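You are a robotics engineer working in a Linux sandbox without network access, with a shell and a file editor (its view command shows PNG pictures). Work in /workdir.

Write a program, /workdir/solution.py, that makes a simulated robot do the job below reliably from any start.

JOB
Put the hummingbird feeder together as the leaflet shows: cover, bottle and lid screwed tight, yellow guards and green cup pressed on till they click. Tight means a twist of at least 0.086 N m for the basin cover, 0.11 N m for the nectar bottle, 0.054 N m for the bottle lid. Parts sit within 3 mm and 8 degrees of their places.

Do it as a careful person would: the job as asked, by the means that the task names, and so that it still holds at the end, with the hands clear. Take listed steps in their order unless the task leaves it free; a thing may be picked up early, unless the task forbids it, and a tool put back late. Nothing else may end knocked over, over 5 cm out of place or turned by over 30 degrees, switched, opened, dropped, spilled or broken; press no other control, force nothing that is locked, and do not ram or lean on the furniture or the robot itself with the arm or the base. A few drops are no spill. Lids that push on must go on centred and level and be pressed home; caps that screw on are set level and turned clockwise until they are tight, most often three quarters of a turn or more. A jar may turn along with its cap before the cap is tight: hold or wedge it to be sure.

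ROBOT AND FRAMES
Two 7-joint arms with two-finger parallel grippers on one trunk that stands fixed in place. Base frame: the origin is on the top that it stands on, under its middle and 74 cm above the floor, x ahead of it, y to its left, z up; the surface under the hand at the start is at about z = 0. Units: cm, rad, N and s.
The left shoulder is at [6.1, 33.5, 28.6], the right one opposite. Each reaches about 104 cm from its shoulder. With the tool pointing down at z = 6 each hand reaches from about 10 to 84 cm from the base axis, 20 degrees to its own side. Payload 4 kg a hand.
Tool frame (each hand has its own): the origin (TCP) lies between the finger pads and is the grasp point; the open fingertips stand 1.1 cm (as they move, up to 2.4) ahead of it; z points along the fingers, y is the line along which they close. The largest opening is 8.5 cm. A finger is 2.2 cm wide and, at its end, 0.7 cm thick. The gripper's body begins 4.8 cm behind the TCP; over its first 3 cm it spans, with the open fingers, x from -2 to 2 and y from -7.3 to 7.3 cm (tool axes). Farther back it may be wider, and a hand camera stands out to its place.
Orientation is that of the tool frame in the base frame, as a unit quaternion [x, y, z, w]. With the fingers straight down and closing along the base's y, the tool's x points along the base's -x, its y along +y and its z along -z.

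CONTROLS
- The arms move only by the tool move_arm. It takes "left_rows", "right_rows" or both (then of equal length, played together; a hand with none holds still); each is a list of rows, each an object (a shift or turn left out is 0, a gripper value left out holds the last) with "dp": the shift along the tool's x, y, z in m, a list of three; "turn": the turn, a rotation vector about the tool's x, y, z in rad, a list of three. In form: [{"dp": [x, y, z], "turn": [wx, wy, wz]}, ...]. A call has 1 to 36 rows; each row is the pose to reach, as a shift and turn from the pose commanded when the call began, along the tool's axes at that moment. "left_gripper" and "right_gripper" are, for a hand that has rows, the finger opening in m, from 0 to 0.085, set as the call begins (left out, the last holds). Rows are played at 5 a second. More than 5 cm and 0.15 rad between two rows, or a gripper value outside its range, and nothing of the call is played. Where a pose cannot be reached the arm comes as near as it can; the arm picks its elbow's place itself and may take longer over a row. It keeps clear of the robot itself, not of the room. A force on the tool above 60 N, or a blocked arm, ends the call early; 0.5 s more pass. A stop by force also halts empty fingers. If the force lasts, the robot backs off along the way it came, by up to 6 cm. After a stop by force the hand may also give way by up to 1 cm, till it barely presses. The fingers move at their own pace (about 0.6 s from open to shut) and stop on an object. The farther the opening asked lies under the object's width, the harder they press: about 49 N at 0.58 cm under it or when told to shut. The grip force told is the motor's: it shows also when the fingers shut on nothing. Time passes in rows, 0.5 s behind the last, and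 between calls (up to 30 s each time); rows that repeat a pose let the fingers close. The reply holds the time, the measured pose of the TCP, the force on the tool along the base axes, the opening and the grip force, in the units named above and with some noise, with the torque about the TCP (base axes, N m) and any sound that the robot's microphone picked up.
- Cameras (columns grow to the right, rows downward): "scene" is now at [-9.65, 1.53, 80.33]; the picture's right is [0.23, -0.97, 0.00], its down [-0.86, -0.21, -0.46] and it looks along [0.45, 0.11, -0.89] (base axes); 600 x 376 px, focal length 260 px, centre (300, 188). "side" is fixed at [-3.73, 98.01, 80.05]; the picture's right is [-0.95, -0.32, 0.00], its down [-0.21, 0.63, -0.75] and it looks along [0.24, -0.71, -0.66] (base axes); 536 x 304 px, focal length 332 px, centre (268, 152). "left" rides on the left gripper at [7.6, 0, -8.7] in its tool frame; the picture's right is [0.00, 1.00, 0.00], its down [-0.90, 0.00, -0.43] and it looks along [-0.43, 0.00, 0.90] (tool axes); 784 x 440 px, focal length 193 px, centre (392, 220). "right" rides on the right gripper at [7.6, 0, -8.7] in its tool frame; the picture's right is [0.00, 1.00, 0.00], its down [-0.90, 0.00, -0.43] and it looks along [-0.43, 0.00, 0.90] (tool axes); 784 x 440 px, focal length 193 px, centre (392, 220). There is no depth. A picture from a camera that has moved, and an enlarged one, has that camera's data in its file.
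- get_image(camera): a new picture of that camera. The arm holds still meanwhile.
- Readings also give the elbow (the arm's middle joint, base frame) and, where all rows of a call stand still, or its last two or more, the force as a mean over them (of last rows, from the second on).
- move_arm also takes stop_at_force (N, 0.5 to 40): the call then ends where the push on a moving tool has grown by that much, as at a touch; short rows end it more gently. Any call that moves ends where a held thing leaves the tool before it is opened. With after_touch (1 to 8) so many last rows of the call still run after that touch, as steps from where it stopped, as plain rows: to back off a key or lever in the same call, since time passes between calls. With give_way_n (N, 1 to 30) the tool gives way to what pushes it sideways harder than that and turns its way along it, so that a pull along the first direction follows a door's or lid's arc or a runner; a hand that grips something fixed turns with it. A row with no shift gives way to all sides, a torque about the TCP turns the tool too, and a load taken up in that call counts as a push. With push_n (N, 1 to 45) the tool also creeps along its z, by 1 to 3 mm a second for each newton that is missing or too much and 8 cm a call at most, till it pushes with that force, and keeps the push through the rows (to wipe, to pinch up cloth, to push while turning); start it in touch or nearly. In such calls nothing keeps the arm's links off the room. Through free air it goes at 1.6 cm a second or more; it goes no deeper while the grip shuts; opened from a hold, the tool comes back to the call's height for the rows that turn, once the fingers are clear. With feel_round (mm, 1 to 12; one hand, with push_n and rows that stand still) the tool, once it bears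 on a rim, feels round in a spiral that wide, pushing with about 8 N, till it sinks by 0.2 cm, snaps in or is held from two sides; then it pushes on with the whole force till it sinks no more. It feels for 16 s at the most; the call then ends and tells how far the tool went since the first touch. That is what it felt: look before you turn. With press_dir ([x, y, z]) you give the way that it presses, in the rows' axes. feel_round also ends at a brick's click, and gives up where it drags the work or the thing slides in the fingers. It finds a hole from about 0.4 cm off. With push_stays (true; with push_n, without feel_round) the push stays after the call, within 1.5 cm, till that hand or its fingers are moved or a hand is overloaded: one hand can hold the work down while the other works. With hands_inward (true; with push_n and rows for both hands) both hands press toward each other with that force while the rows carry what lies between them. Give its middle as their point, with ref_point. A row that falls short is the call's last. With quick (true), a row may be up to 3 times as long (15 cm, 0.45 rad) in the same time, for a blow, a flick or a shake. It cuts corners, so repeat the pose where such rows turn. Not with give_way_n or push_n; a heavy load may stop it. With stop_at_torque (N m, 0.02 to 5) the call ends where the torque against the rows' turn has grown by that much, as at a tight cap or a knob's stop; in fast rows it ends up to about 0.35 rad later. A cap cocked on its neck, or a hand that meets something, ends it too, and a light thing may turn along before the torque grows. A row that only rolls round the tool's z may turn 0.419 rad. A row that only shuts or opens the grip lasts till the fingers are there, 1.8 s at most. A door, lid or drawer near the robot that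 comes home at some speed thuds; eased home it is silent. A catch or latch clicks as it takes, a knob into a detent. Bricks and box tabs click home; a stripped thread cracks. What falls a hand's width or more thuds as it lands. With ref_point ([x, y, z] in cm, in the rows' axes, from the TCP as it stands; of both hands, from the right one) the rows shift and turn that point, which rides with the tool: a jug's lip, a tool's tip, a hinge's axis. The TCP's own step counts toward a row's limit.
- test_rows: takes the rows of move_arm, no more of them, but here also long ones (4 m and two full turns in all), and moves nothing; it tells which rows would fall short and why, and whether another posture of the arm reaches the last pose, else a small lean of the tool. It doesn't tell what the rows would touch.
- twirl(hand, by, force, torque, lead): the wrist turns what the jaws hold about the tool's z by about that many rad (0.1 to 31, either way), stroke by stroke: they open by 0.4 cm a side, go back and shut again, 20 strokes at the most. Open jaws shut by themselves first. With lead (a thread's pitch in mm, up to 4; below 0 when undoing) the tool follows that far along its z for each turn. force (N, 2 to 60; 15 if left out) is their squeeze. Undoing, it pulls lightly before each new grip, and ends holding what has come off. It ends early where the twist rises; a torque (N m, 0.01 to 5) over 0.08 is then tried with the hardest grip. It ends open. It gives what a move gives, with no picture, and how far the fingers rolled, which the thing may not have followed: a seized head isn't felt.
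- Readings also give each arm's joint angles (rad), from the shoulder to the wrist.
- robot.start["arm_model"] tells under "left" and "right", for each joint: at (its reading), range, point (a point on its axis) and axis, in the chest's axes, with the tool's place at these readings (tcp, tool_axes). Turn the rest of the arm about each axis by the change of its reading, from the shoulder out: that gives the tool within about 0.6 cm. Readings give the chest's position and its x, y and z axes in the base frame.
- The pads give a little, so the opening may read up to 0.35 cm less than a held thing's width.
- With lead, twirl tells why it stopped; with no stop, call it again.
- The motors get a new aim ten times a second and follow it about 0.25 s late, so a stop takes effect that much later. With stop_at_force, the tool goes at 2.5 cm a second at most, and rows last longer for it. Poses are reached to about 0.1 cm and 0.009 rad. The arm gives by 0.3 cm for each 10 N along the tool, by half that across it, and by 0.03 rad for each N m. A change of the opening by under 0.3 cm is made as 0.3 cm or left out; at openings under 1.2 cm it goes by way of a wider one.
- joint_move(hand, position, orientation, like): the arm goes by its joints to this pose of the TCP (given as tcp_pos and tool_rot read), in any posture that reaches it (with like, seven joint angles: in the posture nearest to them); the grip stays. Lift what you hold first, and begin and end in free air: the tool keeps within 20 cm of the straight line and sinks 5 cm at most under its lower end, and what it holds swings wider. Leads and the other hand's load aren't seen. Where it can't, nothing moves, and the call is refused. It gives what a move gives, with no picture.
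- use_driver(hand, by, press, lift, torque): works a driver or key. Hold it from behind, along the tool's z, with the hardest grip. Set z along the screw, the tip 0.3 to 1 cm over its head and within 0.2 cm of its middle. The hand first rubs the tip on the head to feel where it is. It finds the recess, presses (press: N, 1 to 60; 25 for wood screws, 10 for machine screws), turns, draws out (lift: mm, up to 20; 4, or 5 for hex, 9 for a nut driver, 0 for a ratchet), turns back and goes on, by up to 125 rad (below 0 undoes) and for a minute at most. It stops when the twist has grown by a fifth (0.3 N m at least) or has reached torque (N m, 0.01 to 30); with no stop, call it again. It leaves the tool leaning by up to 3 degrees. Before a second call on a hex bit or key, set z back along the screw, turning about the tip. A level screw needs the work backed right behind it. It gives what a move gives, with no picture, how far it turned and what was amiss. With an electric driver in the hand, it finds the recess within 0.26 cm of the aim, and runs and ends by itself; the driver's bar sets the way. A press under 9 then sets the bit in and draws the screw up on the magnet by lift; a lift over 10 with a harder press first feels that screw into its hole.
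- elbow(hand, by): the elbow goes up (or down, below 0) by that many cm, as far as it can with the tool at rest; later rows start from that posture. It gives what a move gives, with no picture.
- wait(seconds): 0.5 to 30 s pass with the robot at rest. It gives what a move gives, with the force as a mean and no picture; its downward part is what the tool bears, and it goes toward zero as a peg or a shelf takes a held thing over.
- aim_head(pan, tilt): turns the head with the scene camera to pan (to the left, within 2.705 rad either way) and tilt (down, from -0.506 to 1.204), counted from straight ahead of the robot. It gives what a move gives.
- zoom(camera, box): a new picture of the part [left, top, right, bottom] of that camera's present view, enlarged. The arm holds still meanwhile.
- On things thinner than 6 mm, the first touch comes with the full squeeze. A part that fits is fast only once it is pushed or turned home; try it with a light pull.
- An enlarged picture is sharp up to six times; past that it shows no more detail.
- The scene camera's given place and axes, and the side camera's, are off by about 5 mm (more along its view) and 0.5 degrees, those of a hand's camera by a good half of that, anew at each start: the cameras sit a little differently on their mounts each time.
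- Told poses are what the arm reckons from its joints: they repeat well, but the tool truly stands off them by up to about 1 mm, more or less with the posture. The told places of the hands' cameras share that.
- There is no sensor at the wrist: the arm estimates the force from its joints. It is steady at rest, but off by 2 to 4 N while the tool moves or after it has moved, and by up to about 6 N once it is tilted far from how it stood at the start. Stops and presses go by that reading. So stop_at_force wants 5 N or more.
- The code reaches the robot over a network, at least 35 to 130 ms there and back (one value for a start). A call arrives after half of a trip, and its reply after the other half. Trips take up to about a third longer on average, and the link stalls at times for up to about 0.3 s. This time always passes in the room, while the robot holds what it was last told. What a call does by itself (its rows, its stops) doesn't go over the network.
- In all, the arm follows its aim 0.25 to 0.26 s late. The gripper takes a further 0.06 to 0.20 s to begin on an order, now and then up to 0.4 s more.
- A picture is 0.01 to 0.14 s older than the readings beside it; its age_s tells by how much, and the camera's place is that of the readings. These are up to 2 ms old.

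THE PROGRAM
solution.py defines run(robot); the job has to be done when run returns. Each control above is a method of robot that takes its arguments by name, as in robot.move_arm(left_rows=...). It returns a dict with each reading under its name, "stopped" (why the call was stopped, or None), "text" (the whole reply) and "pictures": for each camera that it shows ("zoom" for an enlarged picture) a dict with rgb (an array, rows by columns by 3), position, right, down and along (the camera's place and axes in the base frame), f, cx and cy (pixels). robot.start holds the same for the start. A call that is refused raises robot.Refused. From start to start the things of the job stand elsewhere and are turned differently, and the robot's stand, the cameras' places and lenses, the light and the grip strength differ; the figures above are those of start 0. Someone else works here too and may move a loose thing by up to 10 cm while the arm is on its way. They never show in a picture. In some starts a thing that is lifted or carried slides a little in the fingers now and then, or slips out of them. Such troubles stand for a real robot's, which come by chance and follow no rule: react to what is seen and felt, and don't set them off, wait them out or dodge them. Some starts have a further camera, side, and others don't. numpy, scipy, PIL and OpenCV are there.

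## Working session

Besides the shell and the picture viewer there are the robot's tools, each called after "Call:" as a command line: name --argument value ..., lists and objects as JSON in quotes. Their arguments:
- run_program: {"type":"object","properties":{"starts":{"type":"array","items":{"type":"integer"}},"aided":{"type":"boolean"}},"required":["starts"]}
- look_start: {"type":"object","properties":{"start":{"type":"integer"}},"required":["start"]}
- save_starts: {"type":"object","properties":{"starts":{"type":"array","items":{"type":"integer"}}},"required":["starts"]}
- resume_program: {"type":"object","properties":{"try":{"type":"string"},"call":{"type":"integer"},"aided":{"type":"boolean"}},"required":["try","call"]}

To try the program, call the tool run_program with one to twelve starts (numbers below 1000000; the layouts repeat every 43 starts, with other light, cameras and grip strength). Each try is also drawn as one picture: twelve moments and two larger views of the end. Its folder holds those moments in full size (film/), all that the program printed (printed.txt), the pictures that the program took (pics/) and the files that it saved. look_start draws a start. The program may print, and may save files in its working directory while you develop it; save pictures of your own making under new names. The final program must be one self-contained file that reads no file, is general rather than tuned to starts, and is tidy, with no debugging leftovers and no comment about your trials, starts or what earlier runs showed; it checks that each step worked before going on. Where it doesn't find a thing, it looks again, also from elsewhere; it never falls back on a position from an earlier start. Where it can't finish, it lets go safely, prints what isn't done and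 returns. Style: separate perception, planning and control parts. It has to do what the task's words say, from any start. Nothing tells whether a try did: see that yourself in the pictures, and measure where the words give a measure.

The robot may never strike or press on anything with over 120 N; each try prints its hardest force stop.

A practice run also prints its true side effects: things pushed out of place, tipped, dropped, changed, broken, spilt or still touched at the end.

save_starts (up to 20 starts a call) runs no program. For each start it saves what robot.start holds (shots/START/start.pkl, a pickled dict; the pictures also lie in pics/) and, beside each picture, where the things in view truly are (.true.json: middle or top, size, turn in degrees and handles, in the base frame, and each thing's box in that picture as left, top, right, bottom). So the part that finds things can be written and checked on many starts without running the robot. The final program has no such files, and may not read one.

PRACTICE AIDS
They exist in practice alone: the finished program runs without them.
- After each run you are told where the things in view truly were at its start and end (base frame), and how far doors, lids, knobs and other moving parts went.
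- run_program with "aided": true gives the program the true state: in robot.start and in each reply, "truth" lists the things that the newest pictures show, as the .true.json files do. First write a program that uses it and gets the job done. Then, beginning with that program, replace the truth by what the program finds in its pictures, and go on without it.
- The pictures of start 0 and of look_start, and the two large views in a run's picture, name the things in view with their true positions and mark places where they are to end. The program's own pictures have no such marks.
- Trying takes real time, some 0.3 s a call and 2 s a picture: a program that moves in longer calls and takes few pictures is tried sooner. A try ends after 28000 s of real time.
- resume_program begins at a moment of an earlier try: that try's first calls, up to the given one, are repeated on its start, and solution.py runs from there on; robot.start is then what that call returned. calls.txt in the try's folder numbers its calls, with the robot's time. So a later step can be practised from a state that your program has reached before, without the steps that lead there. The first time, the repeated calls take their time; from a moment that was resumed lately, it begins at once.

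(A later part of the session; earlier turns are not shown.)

View /workdir/view/m.png

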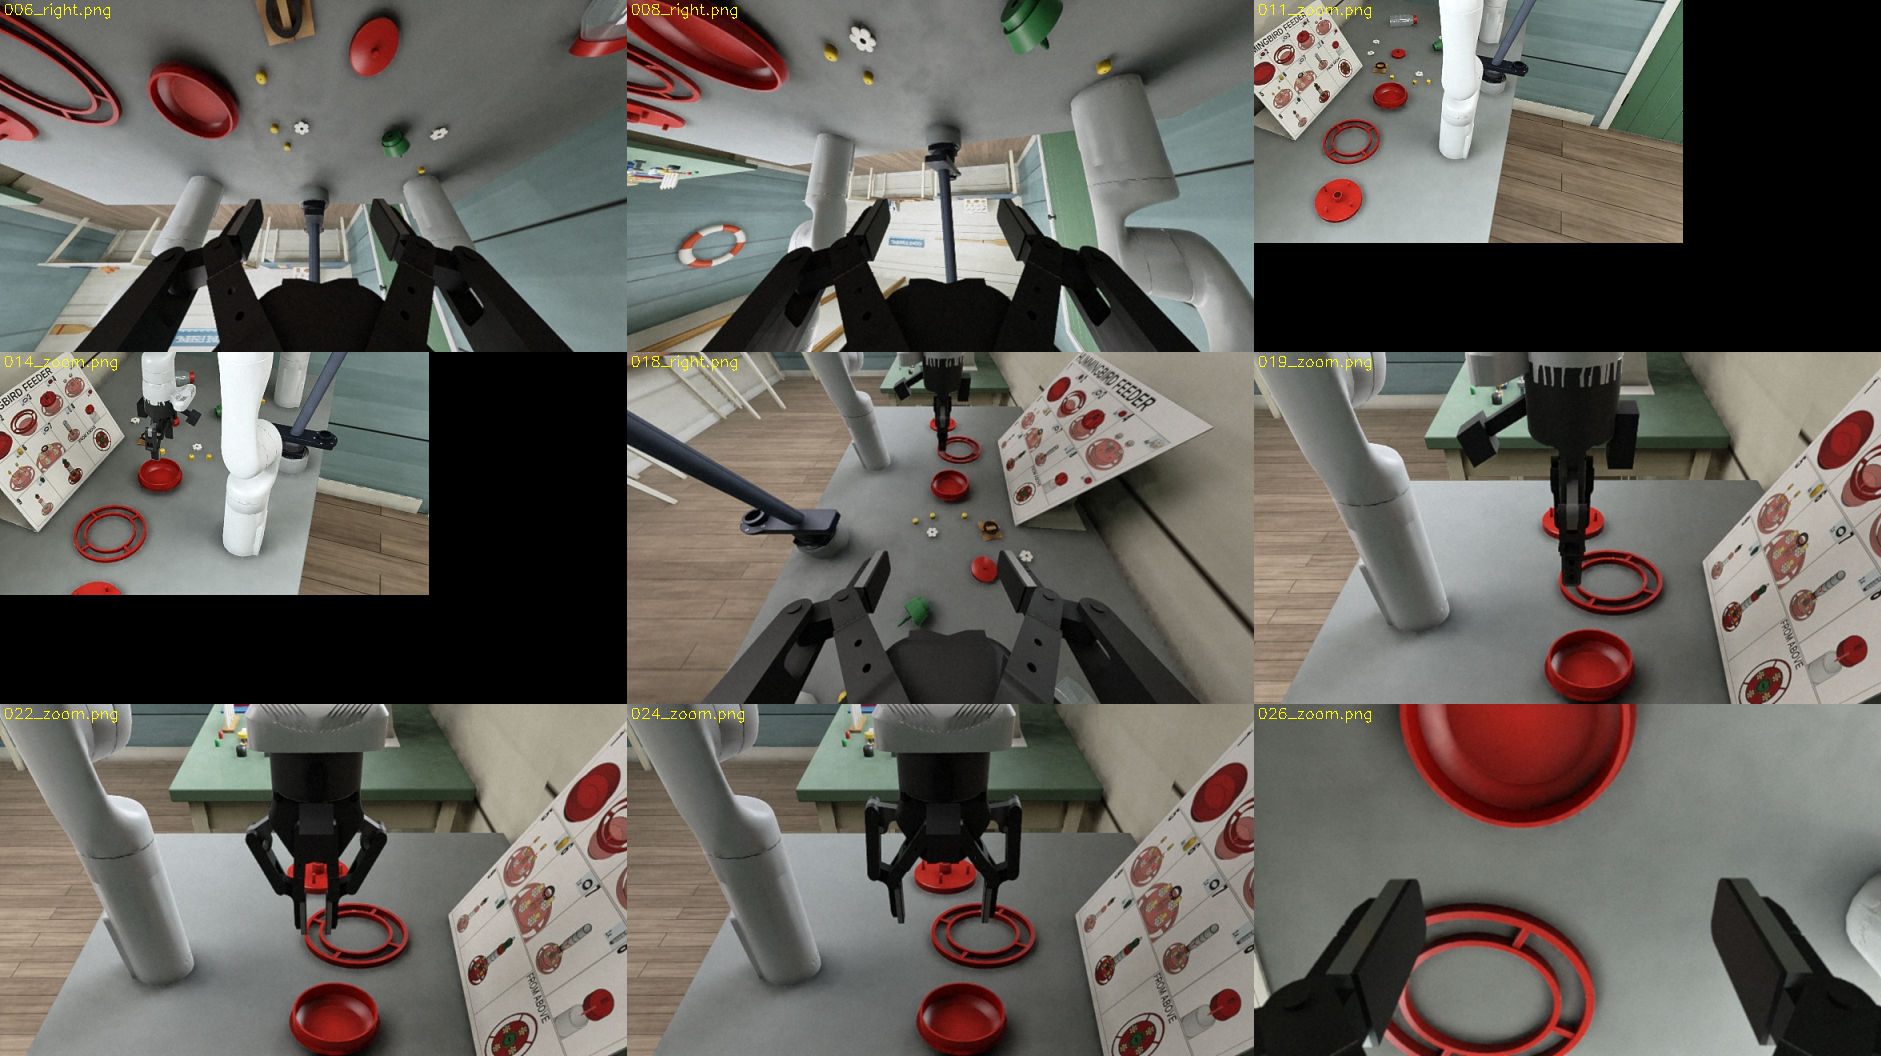

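```bash
cd /workdir && ls src dev && cat src/10_geometry.py src/40_kin.py && cat dev/build.sh dev/x_base.py dev/pic.py dev/layouts.py dev/last.sh dev/montage.py; nproc; free -g
```

```text
dev:
build.sh
e_body.py
e_kin.py
e_pos.py
e_seal.py
e_top.py
e_top2.py
last.sh
layouts.py
montage.py
per.py
pic.py
sol.py
x_base.py

src:
10_geometry.py
40_kin.py
"""Assembles the hummingbird feeder in the order of its leaflet.

Units are cm, rad and N. A pose is a 4 x 4 matrix in the robot's base frame.
A part's own frame has its origin in the middle of its underside and z along its axis.
"""
from dataclasses import dataclass, field

import cv2
import numpy as np
from scipy.optimize import least_squares
from scipy.spatial import ConvexHull
from scipy.spatial.transform import Rotation

HANDS = ("left", "right")
UP = np.array([0.0, 0.0, 1.0])


# ======================================================================================
# Geometry
# ======================================================================================

def norm(v):
    return np.linalg.norm(v, axis=-1)


def unit(v):
    v = np.asarray(v, float)
    return v / np.maximum(norm(v)[..., None], 1e-12)


def wrap(angle, period=2 * np.pi):
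    return (angle + period / 2) % period - period / 2


def heading(angle):
    return np.array([np.cos(angle), np.sin(angle), 0.0])


def azimuth(v):
    return np.arctan2(v[..., 1], v[..., 0])


def shift(x=0.0, y=0.0, z=0.0):
    pose = np.eye(4)
    pose[:3, 3] = x, y, z
    return pose


def turn(x=0.0, y=0.0, z=0.0):
    """A pure rotation, given as a rotation vector."""
    pose = np.eye(4)
    pose[:3, :3] = Rotation.from_rotvec([x, y, z]).as_matrix()
    return pose


def inverse(pose):
    return np.linalg.inv(pose)


def apply(pose, points):
    """Points moved by a pose, or by each of a stack of poses."""
    return points @ np.swapaxes(pose[..., :3, :3], -1, -2) + pose[..., None, :3, 3]


def rotation_vector(pose):
    return Rotation.from_matrix(pose[..., :3, :3]).as_rotvec()


def tilt_of(pose):
    return np.arccos(np.clip(pose[2, 2], -1, 1))


def yaw_of(pose):
    return azimuth(pose[:3, 0])


def standing(place, yaw=0.0, z=0.0):
    return shift(place[0], place[1], z) @ turn(z=yaw)


def pointing_down(place, yaw, lean=0.0):
    """Tool pose with the camera's side toward yaw; a lean lays the wrist over toward that side."""
    return shift(*place) @ turn(z=yaw) @ turn(y=lean) @ turn(x=np.pi)


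def segment_distance(points, a, b):
    along = np.clip((points - a) @ (b - a) / max((b - a) @ (b - a), 1e-9), 0, 1)
    return norm(points - a - along[..., None] * (b - a))


# ======================================================================================
# Planning: arm kinematics
# ======================================================================================

def spin(axis, angles):
    """Rotation matrices about one axis for a vector of angles."""
    k = np.cross(np.eye(3), axis)
    return np.eye(3) + np.sin(angles)[:, None, None] * k + (1 - np.cos(angles))[:, None, None] * (k @ k)


class Kinematics:
    """Forward and inverse kinematics of one arm, for many postures at once."""

    def __init__(self, model, chest):
        self.limits = np.array(model["range"])
        self.axes, self.points = np.zeros((7, 3)), np.zeros((7, 3))
        undo = chest
        for i, reading in enumerate(model["at"]):
            self.axes[i] = unit(undo[:3, :3] @ model["axis"][i])
            self.points[i] = apply(undo, np.array([model["point"][i]]))[0]
            undo = shift(*self.points[i]) @ turn(*(-reading * self.axes[i])) @ shift(*-self.points[i]) @ undo
        tool = shift(*model["tcp"])
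        tool[:3, :3] = Rotation.from_matrix(np.transpose(model["tool_axes"])).as_matrix()
        self.tool = undo @ tool
        self.signs = np.sign(self.axes.sum(axis=1))
        self.shoulder = np.append(self.points[0, :2], self.points[1, 2])
        self.upper, self.fore, self.hand = np.diff([*self.points[[1, 3, 5], 2], self.tool[2, 3]])

    def forward(self, q):
        """Tool poses, and the points and axes of the joints, for postures q (n x 7)."""
        q = np.atleast_2d(q)
        rot, move = np.tile(np.eye(3), (len(q), 1, 1)), np.zeros((len(q), 3))
        points, axes = [], []
        for i in range(7):
            points.append(rot @ self.points[i] + move)
            axes.append(rot @ self.axes[i])
            rot = rot @ spin(self.axes[i], q[:, i])
            move = points[-1] - rot @ self.points[i]
        carried = np.tile(np.eye(4), (len(q), 1, 1))
        carried[:, :3, :3], carried[:, :3, 3] = rot, move
        return carried @ self.tool, np.stack(points, 1), np.stack(axes, 1)

    def seed(self, poses, swivel):
        """Closed-form postures of an arm without link offsets; swivel is the third joint."""
        y, z = np.eye(3)[1:]
        wrist = poses[:, :3, 3] - self.hand * poses[:, :3, 2] - self.shoulder
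        cosine = (norm(wrist) ** 2 - self.upper ** 2 - self.fore ** 2) / (2 * self.upper * self.fore)
        q4 = np.arccos(np.clip(cosine, -0.95, 0.985))
        q3 = np.broadcast_to(swivel, q4.shape)
        out = self.fore * np.sin(q4)
        side = np.clip(out * np.sin(q3) / np.maximum(norm(wrist[:, :2]), 1e-6), -1, 1)
        q1 = azimuth(wrist) - np.arcsin(side)
        q2 = (np.arctan2(norm(wrist[:, :2]) * np.sqrt(1 - side ** 2), wrist[:, 2])
              - np.arctan2(out * np.cos(q3), self.upper + self.fore * np.cos(q4)))
        forearm = spin(z, q1) @ spin(y, q2) @ spin(z, q3) @ spin(y, q4)
        rest = np.swapaxes(forearm, 1, 2) @ poses[:, :3, :3] @ self.tool[:3, :3].T
        q5 = azimuth(rest[:, :, 2])
        bend = np.where(np.abs(q5) > 0.6 * np.pi, -1, 1)
        q5 = np.where(bend < 0, wrap(q5 + np.pi), q5)
        q6 = bend * np.arccos(np.clip(rest[:, 2, 2], -1, 1))
        q7 = azimuth((np.swapaxes(spin(z, q5) @ spin(y, q6), 1, 2) @ rest)[:, :, 0])
        return wrap(np.stack([q1, q2, q3, q4, q5, q6, q7], 1) * self.signs)

    def refine(self, q, poses, rounds=5):
        """Postures near q that reach the poses with the third joint kept, and whether they do."""
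        q = np.array(q, float)
        for left in range(rounds, -1, -1):
            tools, points, axes = self.forward(q)
            slew = rotation_vector(poses[:, :3, :3] @ np.swapaxes(tools[:, :3, :3], 1, 2))
            error = np.hstack([poses[:, :3, 3] - tools[:, :3, 3], 30 * slew])
            if not left:
                return q, norm(error) < 0.15
            jac = np.concatenate([np.cross(axes, tools[:, None, :3, 3] - points), 30 * axes], 2)
            jac[:, 2] = 0
            step = jac @ np.linalg.solve(np.swapaxes(jac, 1, 2) @ jac + 0.3 * np.eye(6), error[..., None])
            q += np.clip(step[..., 0], -0.3, 0.3)

    def slack(self, q):
        """How far the postures are from the nearest joint limit."""
        return np.minimum(q - self.limits[:, 0], self.limits[:, 1] - q).min(axis=-1)


#!/bin/bash
cd /workdir; cat src/*.py > solution.py; cp solution.py dev/sol.py
if [ -n "$1" ]; then printf '\n\n' >> solution.py; cat "$@" >> solution.py; fi
python3 -m py_compile solution.py
import numpy as np, pickle
from scipy.spatial.transform import Rotation as Rot
def unit(v):
    v=np.asarray(v,float); return v/np.linalg.norm(v,axis=-1,keepdims=True)
def down(yaw, tilt=0.0):
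    """tool z down; camera side (tool x) points along yaw; tilt>0 leans the fingers away from camera side"""
    x=np.array([np.cos(yaw),np.sin(yaw),0]); z=np.array([0,0,-1.0]); y=np.cross(z,x)
    R=np.column_stack([x,y,z])
    return R@Rot.from_rotvec([0,-tilt,0]).as_matrix()
class B:
    def __init__(s,robot): s.r=robot; s.last=robot.start; s.log=[]
    def call(s,name,**k):
        r=getattr(s.r,name)(**k); s.last={**s.last,**r}; return r
    def pose(s,h): return np.array(s.last[h+'_tcp_pos']), Rot.from_quat(s.last[h+'_tool_rot']).as_matrix()
    def move(s,h,p,R=None,step=4.0,grip=None,hold=0,**k):
        while True:
            p0,R0=s.pose(h)
            if R is None: R=R0
            d=R0.T@(np.asarray(p)-p0); w=Rot.from_matrix(R0.T@R).as_rotvec()
            n=max(1,int(np.ceil(max(np.linalg.norm(d)/step,np.linalg.norm(w)/0.13))))
            rows=[{'dp':list(d*i/n/100),'turn':list(w*i/n)} for i in range(1,min(n,36-hold)+1)]
            rows+=[rows[-1]]*hold
            a={h+'_rows':rows}
            if grip is not None: a[h+'_gripper']=grip/100
            r=s.call('move_arm',**a,**k)
            if r['stopped'] and 'as was asked' not in r['stopped']: print('STOP',r['stopped'])
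            if n<=36-hold or r['stopped']: return r
    def grip(s,h,w,n=4):
        return s.call('move_arm',**{h+'_rows':[{}]*n,h+'_gripper':w/100})
    def pic(s,cam): 
        return s.call('get_image',camera=cam)['pictures'][cam]
    def campose(s,h):
        p,R=s.pose(h); c=p+R@[7.6,0,-8.7]
        return dict(position=c,right=R@[0,1,0],down=R@[-.9026,0,-.4305],along=R@[-.4305,0,.9026],f=193,cx=392,cy=220)
    def zoom(s,h,pt,size,cam=None):
        c=cam or s.campose(h); d=np.asarray(pt)-c['position']; z=d@c['along']
        u=c['cx']+c['f']*d@c['right']/z; v=c['cy']+c['f']*d@c['down']/z; r=c['f']*size/2/z
        W,H=2*c['cx'],2*c['cy']
        box=[int(max(0,u-r)),int(max(0,v-r)),int(min(W,u+r)),int(min(H,v+r))]
        return s.call('zoom',camera=h,box=box)['pictures']['zoom']
    def things(s,name): return [t for t in s.last.get('truth',[]) if t['name']==name]
def lookpose(pt,yaw,elev,dist,px=110):
    """tool pose so that camera sees pt at row px, from azimuth yaw and elevation elev"""
    off=np.arctan((220-px)/193.0)-np.arctan2(.4305,.9026)
    tilt=(np.pi/2-elev)+off
    R=down(yaw,tilt)
    c=np.asarray(pt)+dist*np.array([np.cos(yaw)*np.cos(elev),np.sin(yaw)*np.cos(elev),np.sin(elev)])
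    return c-R@[7.6,0,-8.7],R
def ext(w): return 2.4-(5.715-np.sqrt(5.715**2-(w/2-0.55)**2))
def frame(z,x):
    z=unit(z); x=unit(np.asarray(x,float)-z*(z@np.asarray(x,float))); return np.column_stack([x,np.cross(z,x),z])
def jm(b,h,p,R,like=None):
    k={} if like is None else {'like':list(like)}
    return b.call('joint_move',hand=h,position=[float(v) for v in p],orientation=list(Rot.from_matrix(R).as_quat()),**k)
def st(b,h,tag=''):
    l=b.last; print(tag,'t',l['t'],'p',l[h+'_tcp_pos'],'F',l[h+'_ft_force'],'T',l[h+'_torque'],'w',l[h+'_grip_width'],'g',l[h+'_grasp_force'],l['stopped'])
def tr(b,*names):
    for t in b.last.get('truth',[]):
        if t['name'] in names: print('   truth',{k:v for k,v in t.items() if k not in('size','box')})
def extra(r):
    skip=('t:','left_','right_','chest','head')
    print('   ',' | '.join(l for l in r['text'].split('\n') if not l.startswith(skip)))
def find(b,h,name,near=None):
    b.pic(h); c=b.things(name)
    if near is not None: c.sort(key=lambda t:np.linalg.norm(np.array(t['centre'][:2])-np.array(near)[:2]))
    return np.array(c[0]['centre'])*[1,1,0], c[0]
def tr(b,*names):
    print('    ',' ; '.join('%s %s y%s t%s z%s'%(t['name'].split()[-1],t['centre'],t['yaw'],t['tilt'],t['foot_top_z'])+''.join(' %s=%s'%(k,v) for k,v in t.items() if k not in('name','centre','yaw','tilt','foot_top_z','size','box')) for t in b.last.get('truth',[]) if t['name'] in names))
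def st(b,h,tag=''):
    l=b.last; print(tag,'t',l['t'],'p',l[h+'_tcp_pos'],'F',l[h+'_ft_force'],'T',l[h+'_torque'],'w',l[h+'_grip_width'],'g',l[h+'_grasp_force'],'j7',l[h+'_joint angles'][6])
def extra(r):
    skip=('t:','left_','right_','chest','head','left joints allow','right joints allow')
    s=' | '.join(l for l in r['text'].split('\n') if not l.startswith(skip))
    if s: print('    >>',s)
def settle(b,h,P,R,tol=0.03):
    b.move(h,P,R,step=1)
    for i in range(10):
        p,R1=b.pose(h); e=R1.T@(P-p); w=Rot.from_matrix(R1.T@R).as_rotvec()
        if np.hypot(*(e[:2]+np.cross(w,[0,0,2])[:2]))<tol and abs(e[2])<0.08: return i
        b.call('move_arm',**{h+'_rows':[{'dp':list((0.5*e+0.25*(1-j/4)*np.array([np.cos(j*2.1+i),np.sin(j*2.1+i),0]))/100),'turn':list(w/2)} for j in range(5)]})
    return 99
import json, cv2, numpy as np
def load(path):
    path=path.replace('.png','').replace('.json','')
    p={k:(np.array(v) if isinstance(v,list) else v) for k,v in json.load(open(path+'.json')).items()}
    p['rgb']=cv2.imread(path+'.png')[:,:,::-1].copy()
    return p
def proj(p,X):
    d=np.asarray(X,float)-p['position']; z=d@p['along']
    return np.stack([p['cx']+p['f']*(d@p['right'])/z, p['cy']+p['f']*(d@p['down'])/z],-1)
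def rect(p,o,u,v,ur,vr,S,grid=1.0):
    a=np.arange(ur[0],ur[1],1/S); b=np.arange(vr[1],vr[0],-1/S)
    X=np.array(o)+a[None,:,None]*np.array(u)+b[:,None,None]*np.array(v)
    m=proj(p,X).astype(np.float32)-0.5
    im=cv2.remap(p['rgb'],m[...,0],m[...,1],cv2.INTER_CUBIC)[:,:,::-1].copy()
    im=(255*(im/255.)**0.75).astype(np.uint8)
    ov=im.copy()
    for g in np.arange(np.ceil(ur[0]/grid)*grid,ur[1],grid):
        x=int(round((g-ur[0])*S)); cv2.line(ov,(x,0),(x,im.shape[0]),(255,255,0),1); cv2.putText(im,'%g'%g,(x+1,im.shape[0]-3),0,0.4,(255,0,0),1)
    for g in np.arange(np.ceil(vr[0]/grid)*grid,vr[1],grid):
        y=int(round((vr[1]-g)*S)); cv2.line(ov,(0,y),(im.shape[1],y),(255,255,0),1); cv2.putText(im,'%g'%g,(1,y-2),0,0.4,(255,0,0),1)
    return cv2.addWeighted(im,0.75,ov,0.25,0)
import json,glob,pickle,numpy as np,cv2,sys
sys.path.insert(0,'dev')
from montage import montage
def truth(s):
    things=[]
    for f in glob.glob(f'shots/{s}/pics/*.true.json'):
        for t in json.load(open(f))['things']:
            if not any(u['name']==t['name'] and np.allclose(u['centre'],t['centre'],atol=0.2) for u in things): things.append(t)
    return things
if __name__=='__main__':
    ims=[]
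    col={'feeder basin':(0,0,255),'perch ring':(0,0,160),'basin cover':(80,80,255),'port flower':(255,255,255),'bee guard':(0,255,255),'seal ring':(0,0,0),'nectar bottle':(255,200,100),'bottle lid':(200,0,255),'ant moat':(0,200,0),'drying block':(50,120,180),'leaflet':(220,220,220)}
    S=2.2
    for s in range(43):
        im=np.full((260,330,3),90,np.uint8)
        P=lambda x,y:(int(165-y*S),int(235-x*S))
        for t in truth(s):
            c=t['centre']; 
            if t['name']=='leaflet':
                a=np.radians(t['yaw']); u=np.array([np.cos(a),np.sin(a)]); v=np.array([-u[1],u[0]])
                pts=[np.array(c[:2])+i*u*t['size'][0]/2+j*v*t['size'][1]/2 for i,j in((1,1),(1,-1),(-1,-1),(-1,1))]
                cv2.polylines(im,[np.array([P(*p) for p in pts])],True,col['leaflet'],1)
            else:
                r=t['size'][0]/2 if t['name']!='nectar bottle' else 6
                cv2.circle(im,P(*c[:2]),max(2,int(r*S)),col.get(t['name'],(255,0,255)),-1 if t['name'] not in('perch ring','nectar bottle') else 2)
        for y in (33,0,-33): cv2.circle(im,P(6 if y else 0,y),int(5*S),(160,160,160),1)
        ims.append(im)
        print(s,len(truth(s)),[ (t['name'],t['centre'],t['tilt']) for t in truth(s) if t['name'] in('feeder basin','basin cover','perch ring')], sorted(set(t['name'] for t in truth(s))-set(col)))
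    montage(ims,6,'view/m.png',1.0,labels=list(range(43)))
#!/bin/bash
ls -d /workdir/runs/* | sort -t/ -k4 -n | tail -${1:-1}
import sys, cv2, numpy as np
def montage(files, cols, out, scale=1.0, labels=None):
    ims=[cv2.imread(f) if isinstance(f,str) else f for f in files]
    ims=[cv2.resize(i,None,fx=scale,fy=scale,interpolation=cv2.INTER_AREA if scale<1 else cv2.INTER_CUBIC) for i in ims]
    h=max(i.shape[0] for i in ims); w=max(i.shape[1] for i in ims)
    rows=(len(ims)+cols-1)//cols
    M=np.zeros((rows*h,cols*w,3),np.uint8)
    for k,i in enumerate(ims):
        r,c=divmod(k,cols); M[r*h:r*h+i.shape[0],c*w:c*w+i.shape[1]]=i
        lab = labels[k] if labels else (files[k].split('/')[-1] if isinstance(files[k],str) else str(k))
        cv2.putText(M,str(lab),(c*w+3,r*h+14),cv2.FONT_HERSHEY_SIMPLEX,0.5,(0,255,255),1)
    cv2.imwrite(out,M)
if __name__=='__main__':
    montage(sys.argv[4:],int(sys.argv[2]),sys.argv[1],float(sys.argv[3]))
2
               total        used        free      shared  buff/cache   available
Mem:               3           0           3           0           0           3
Swap:              0           0           0
```

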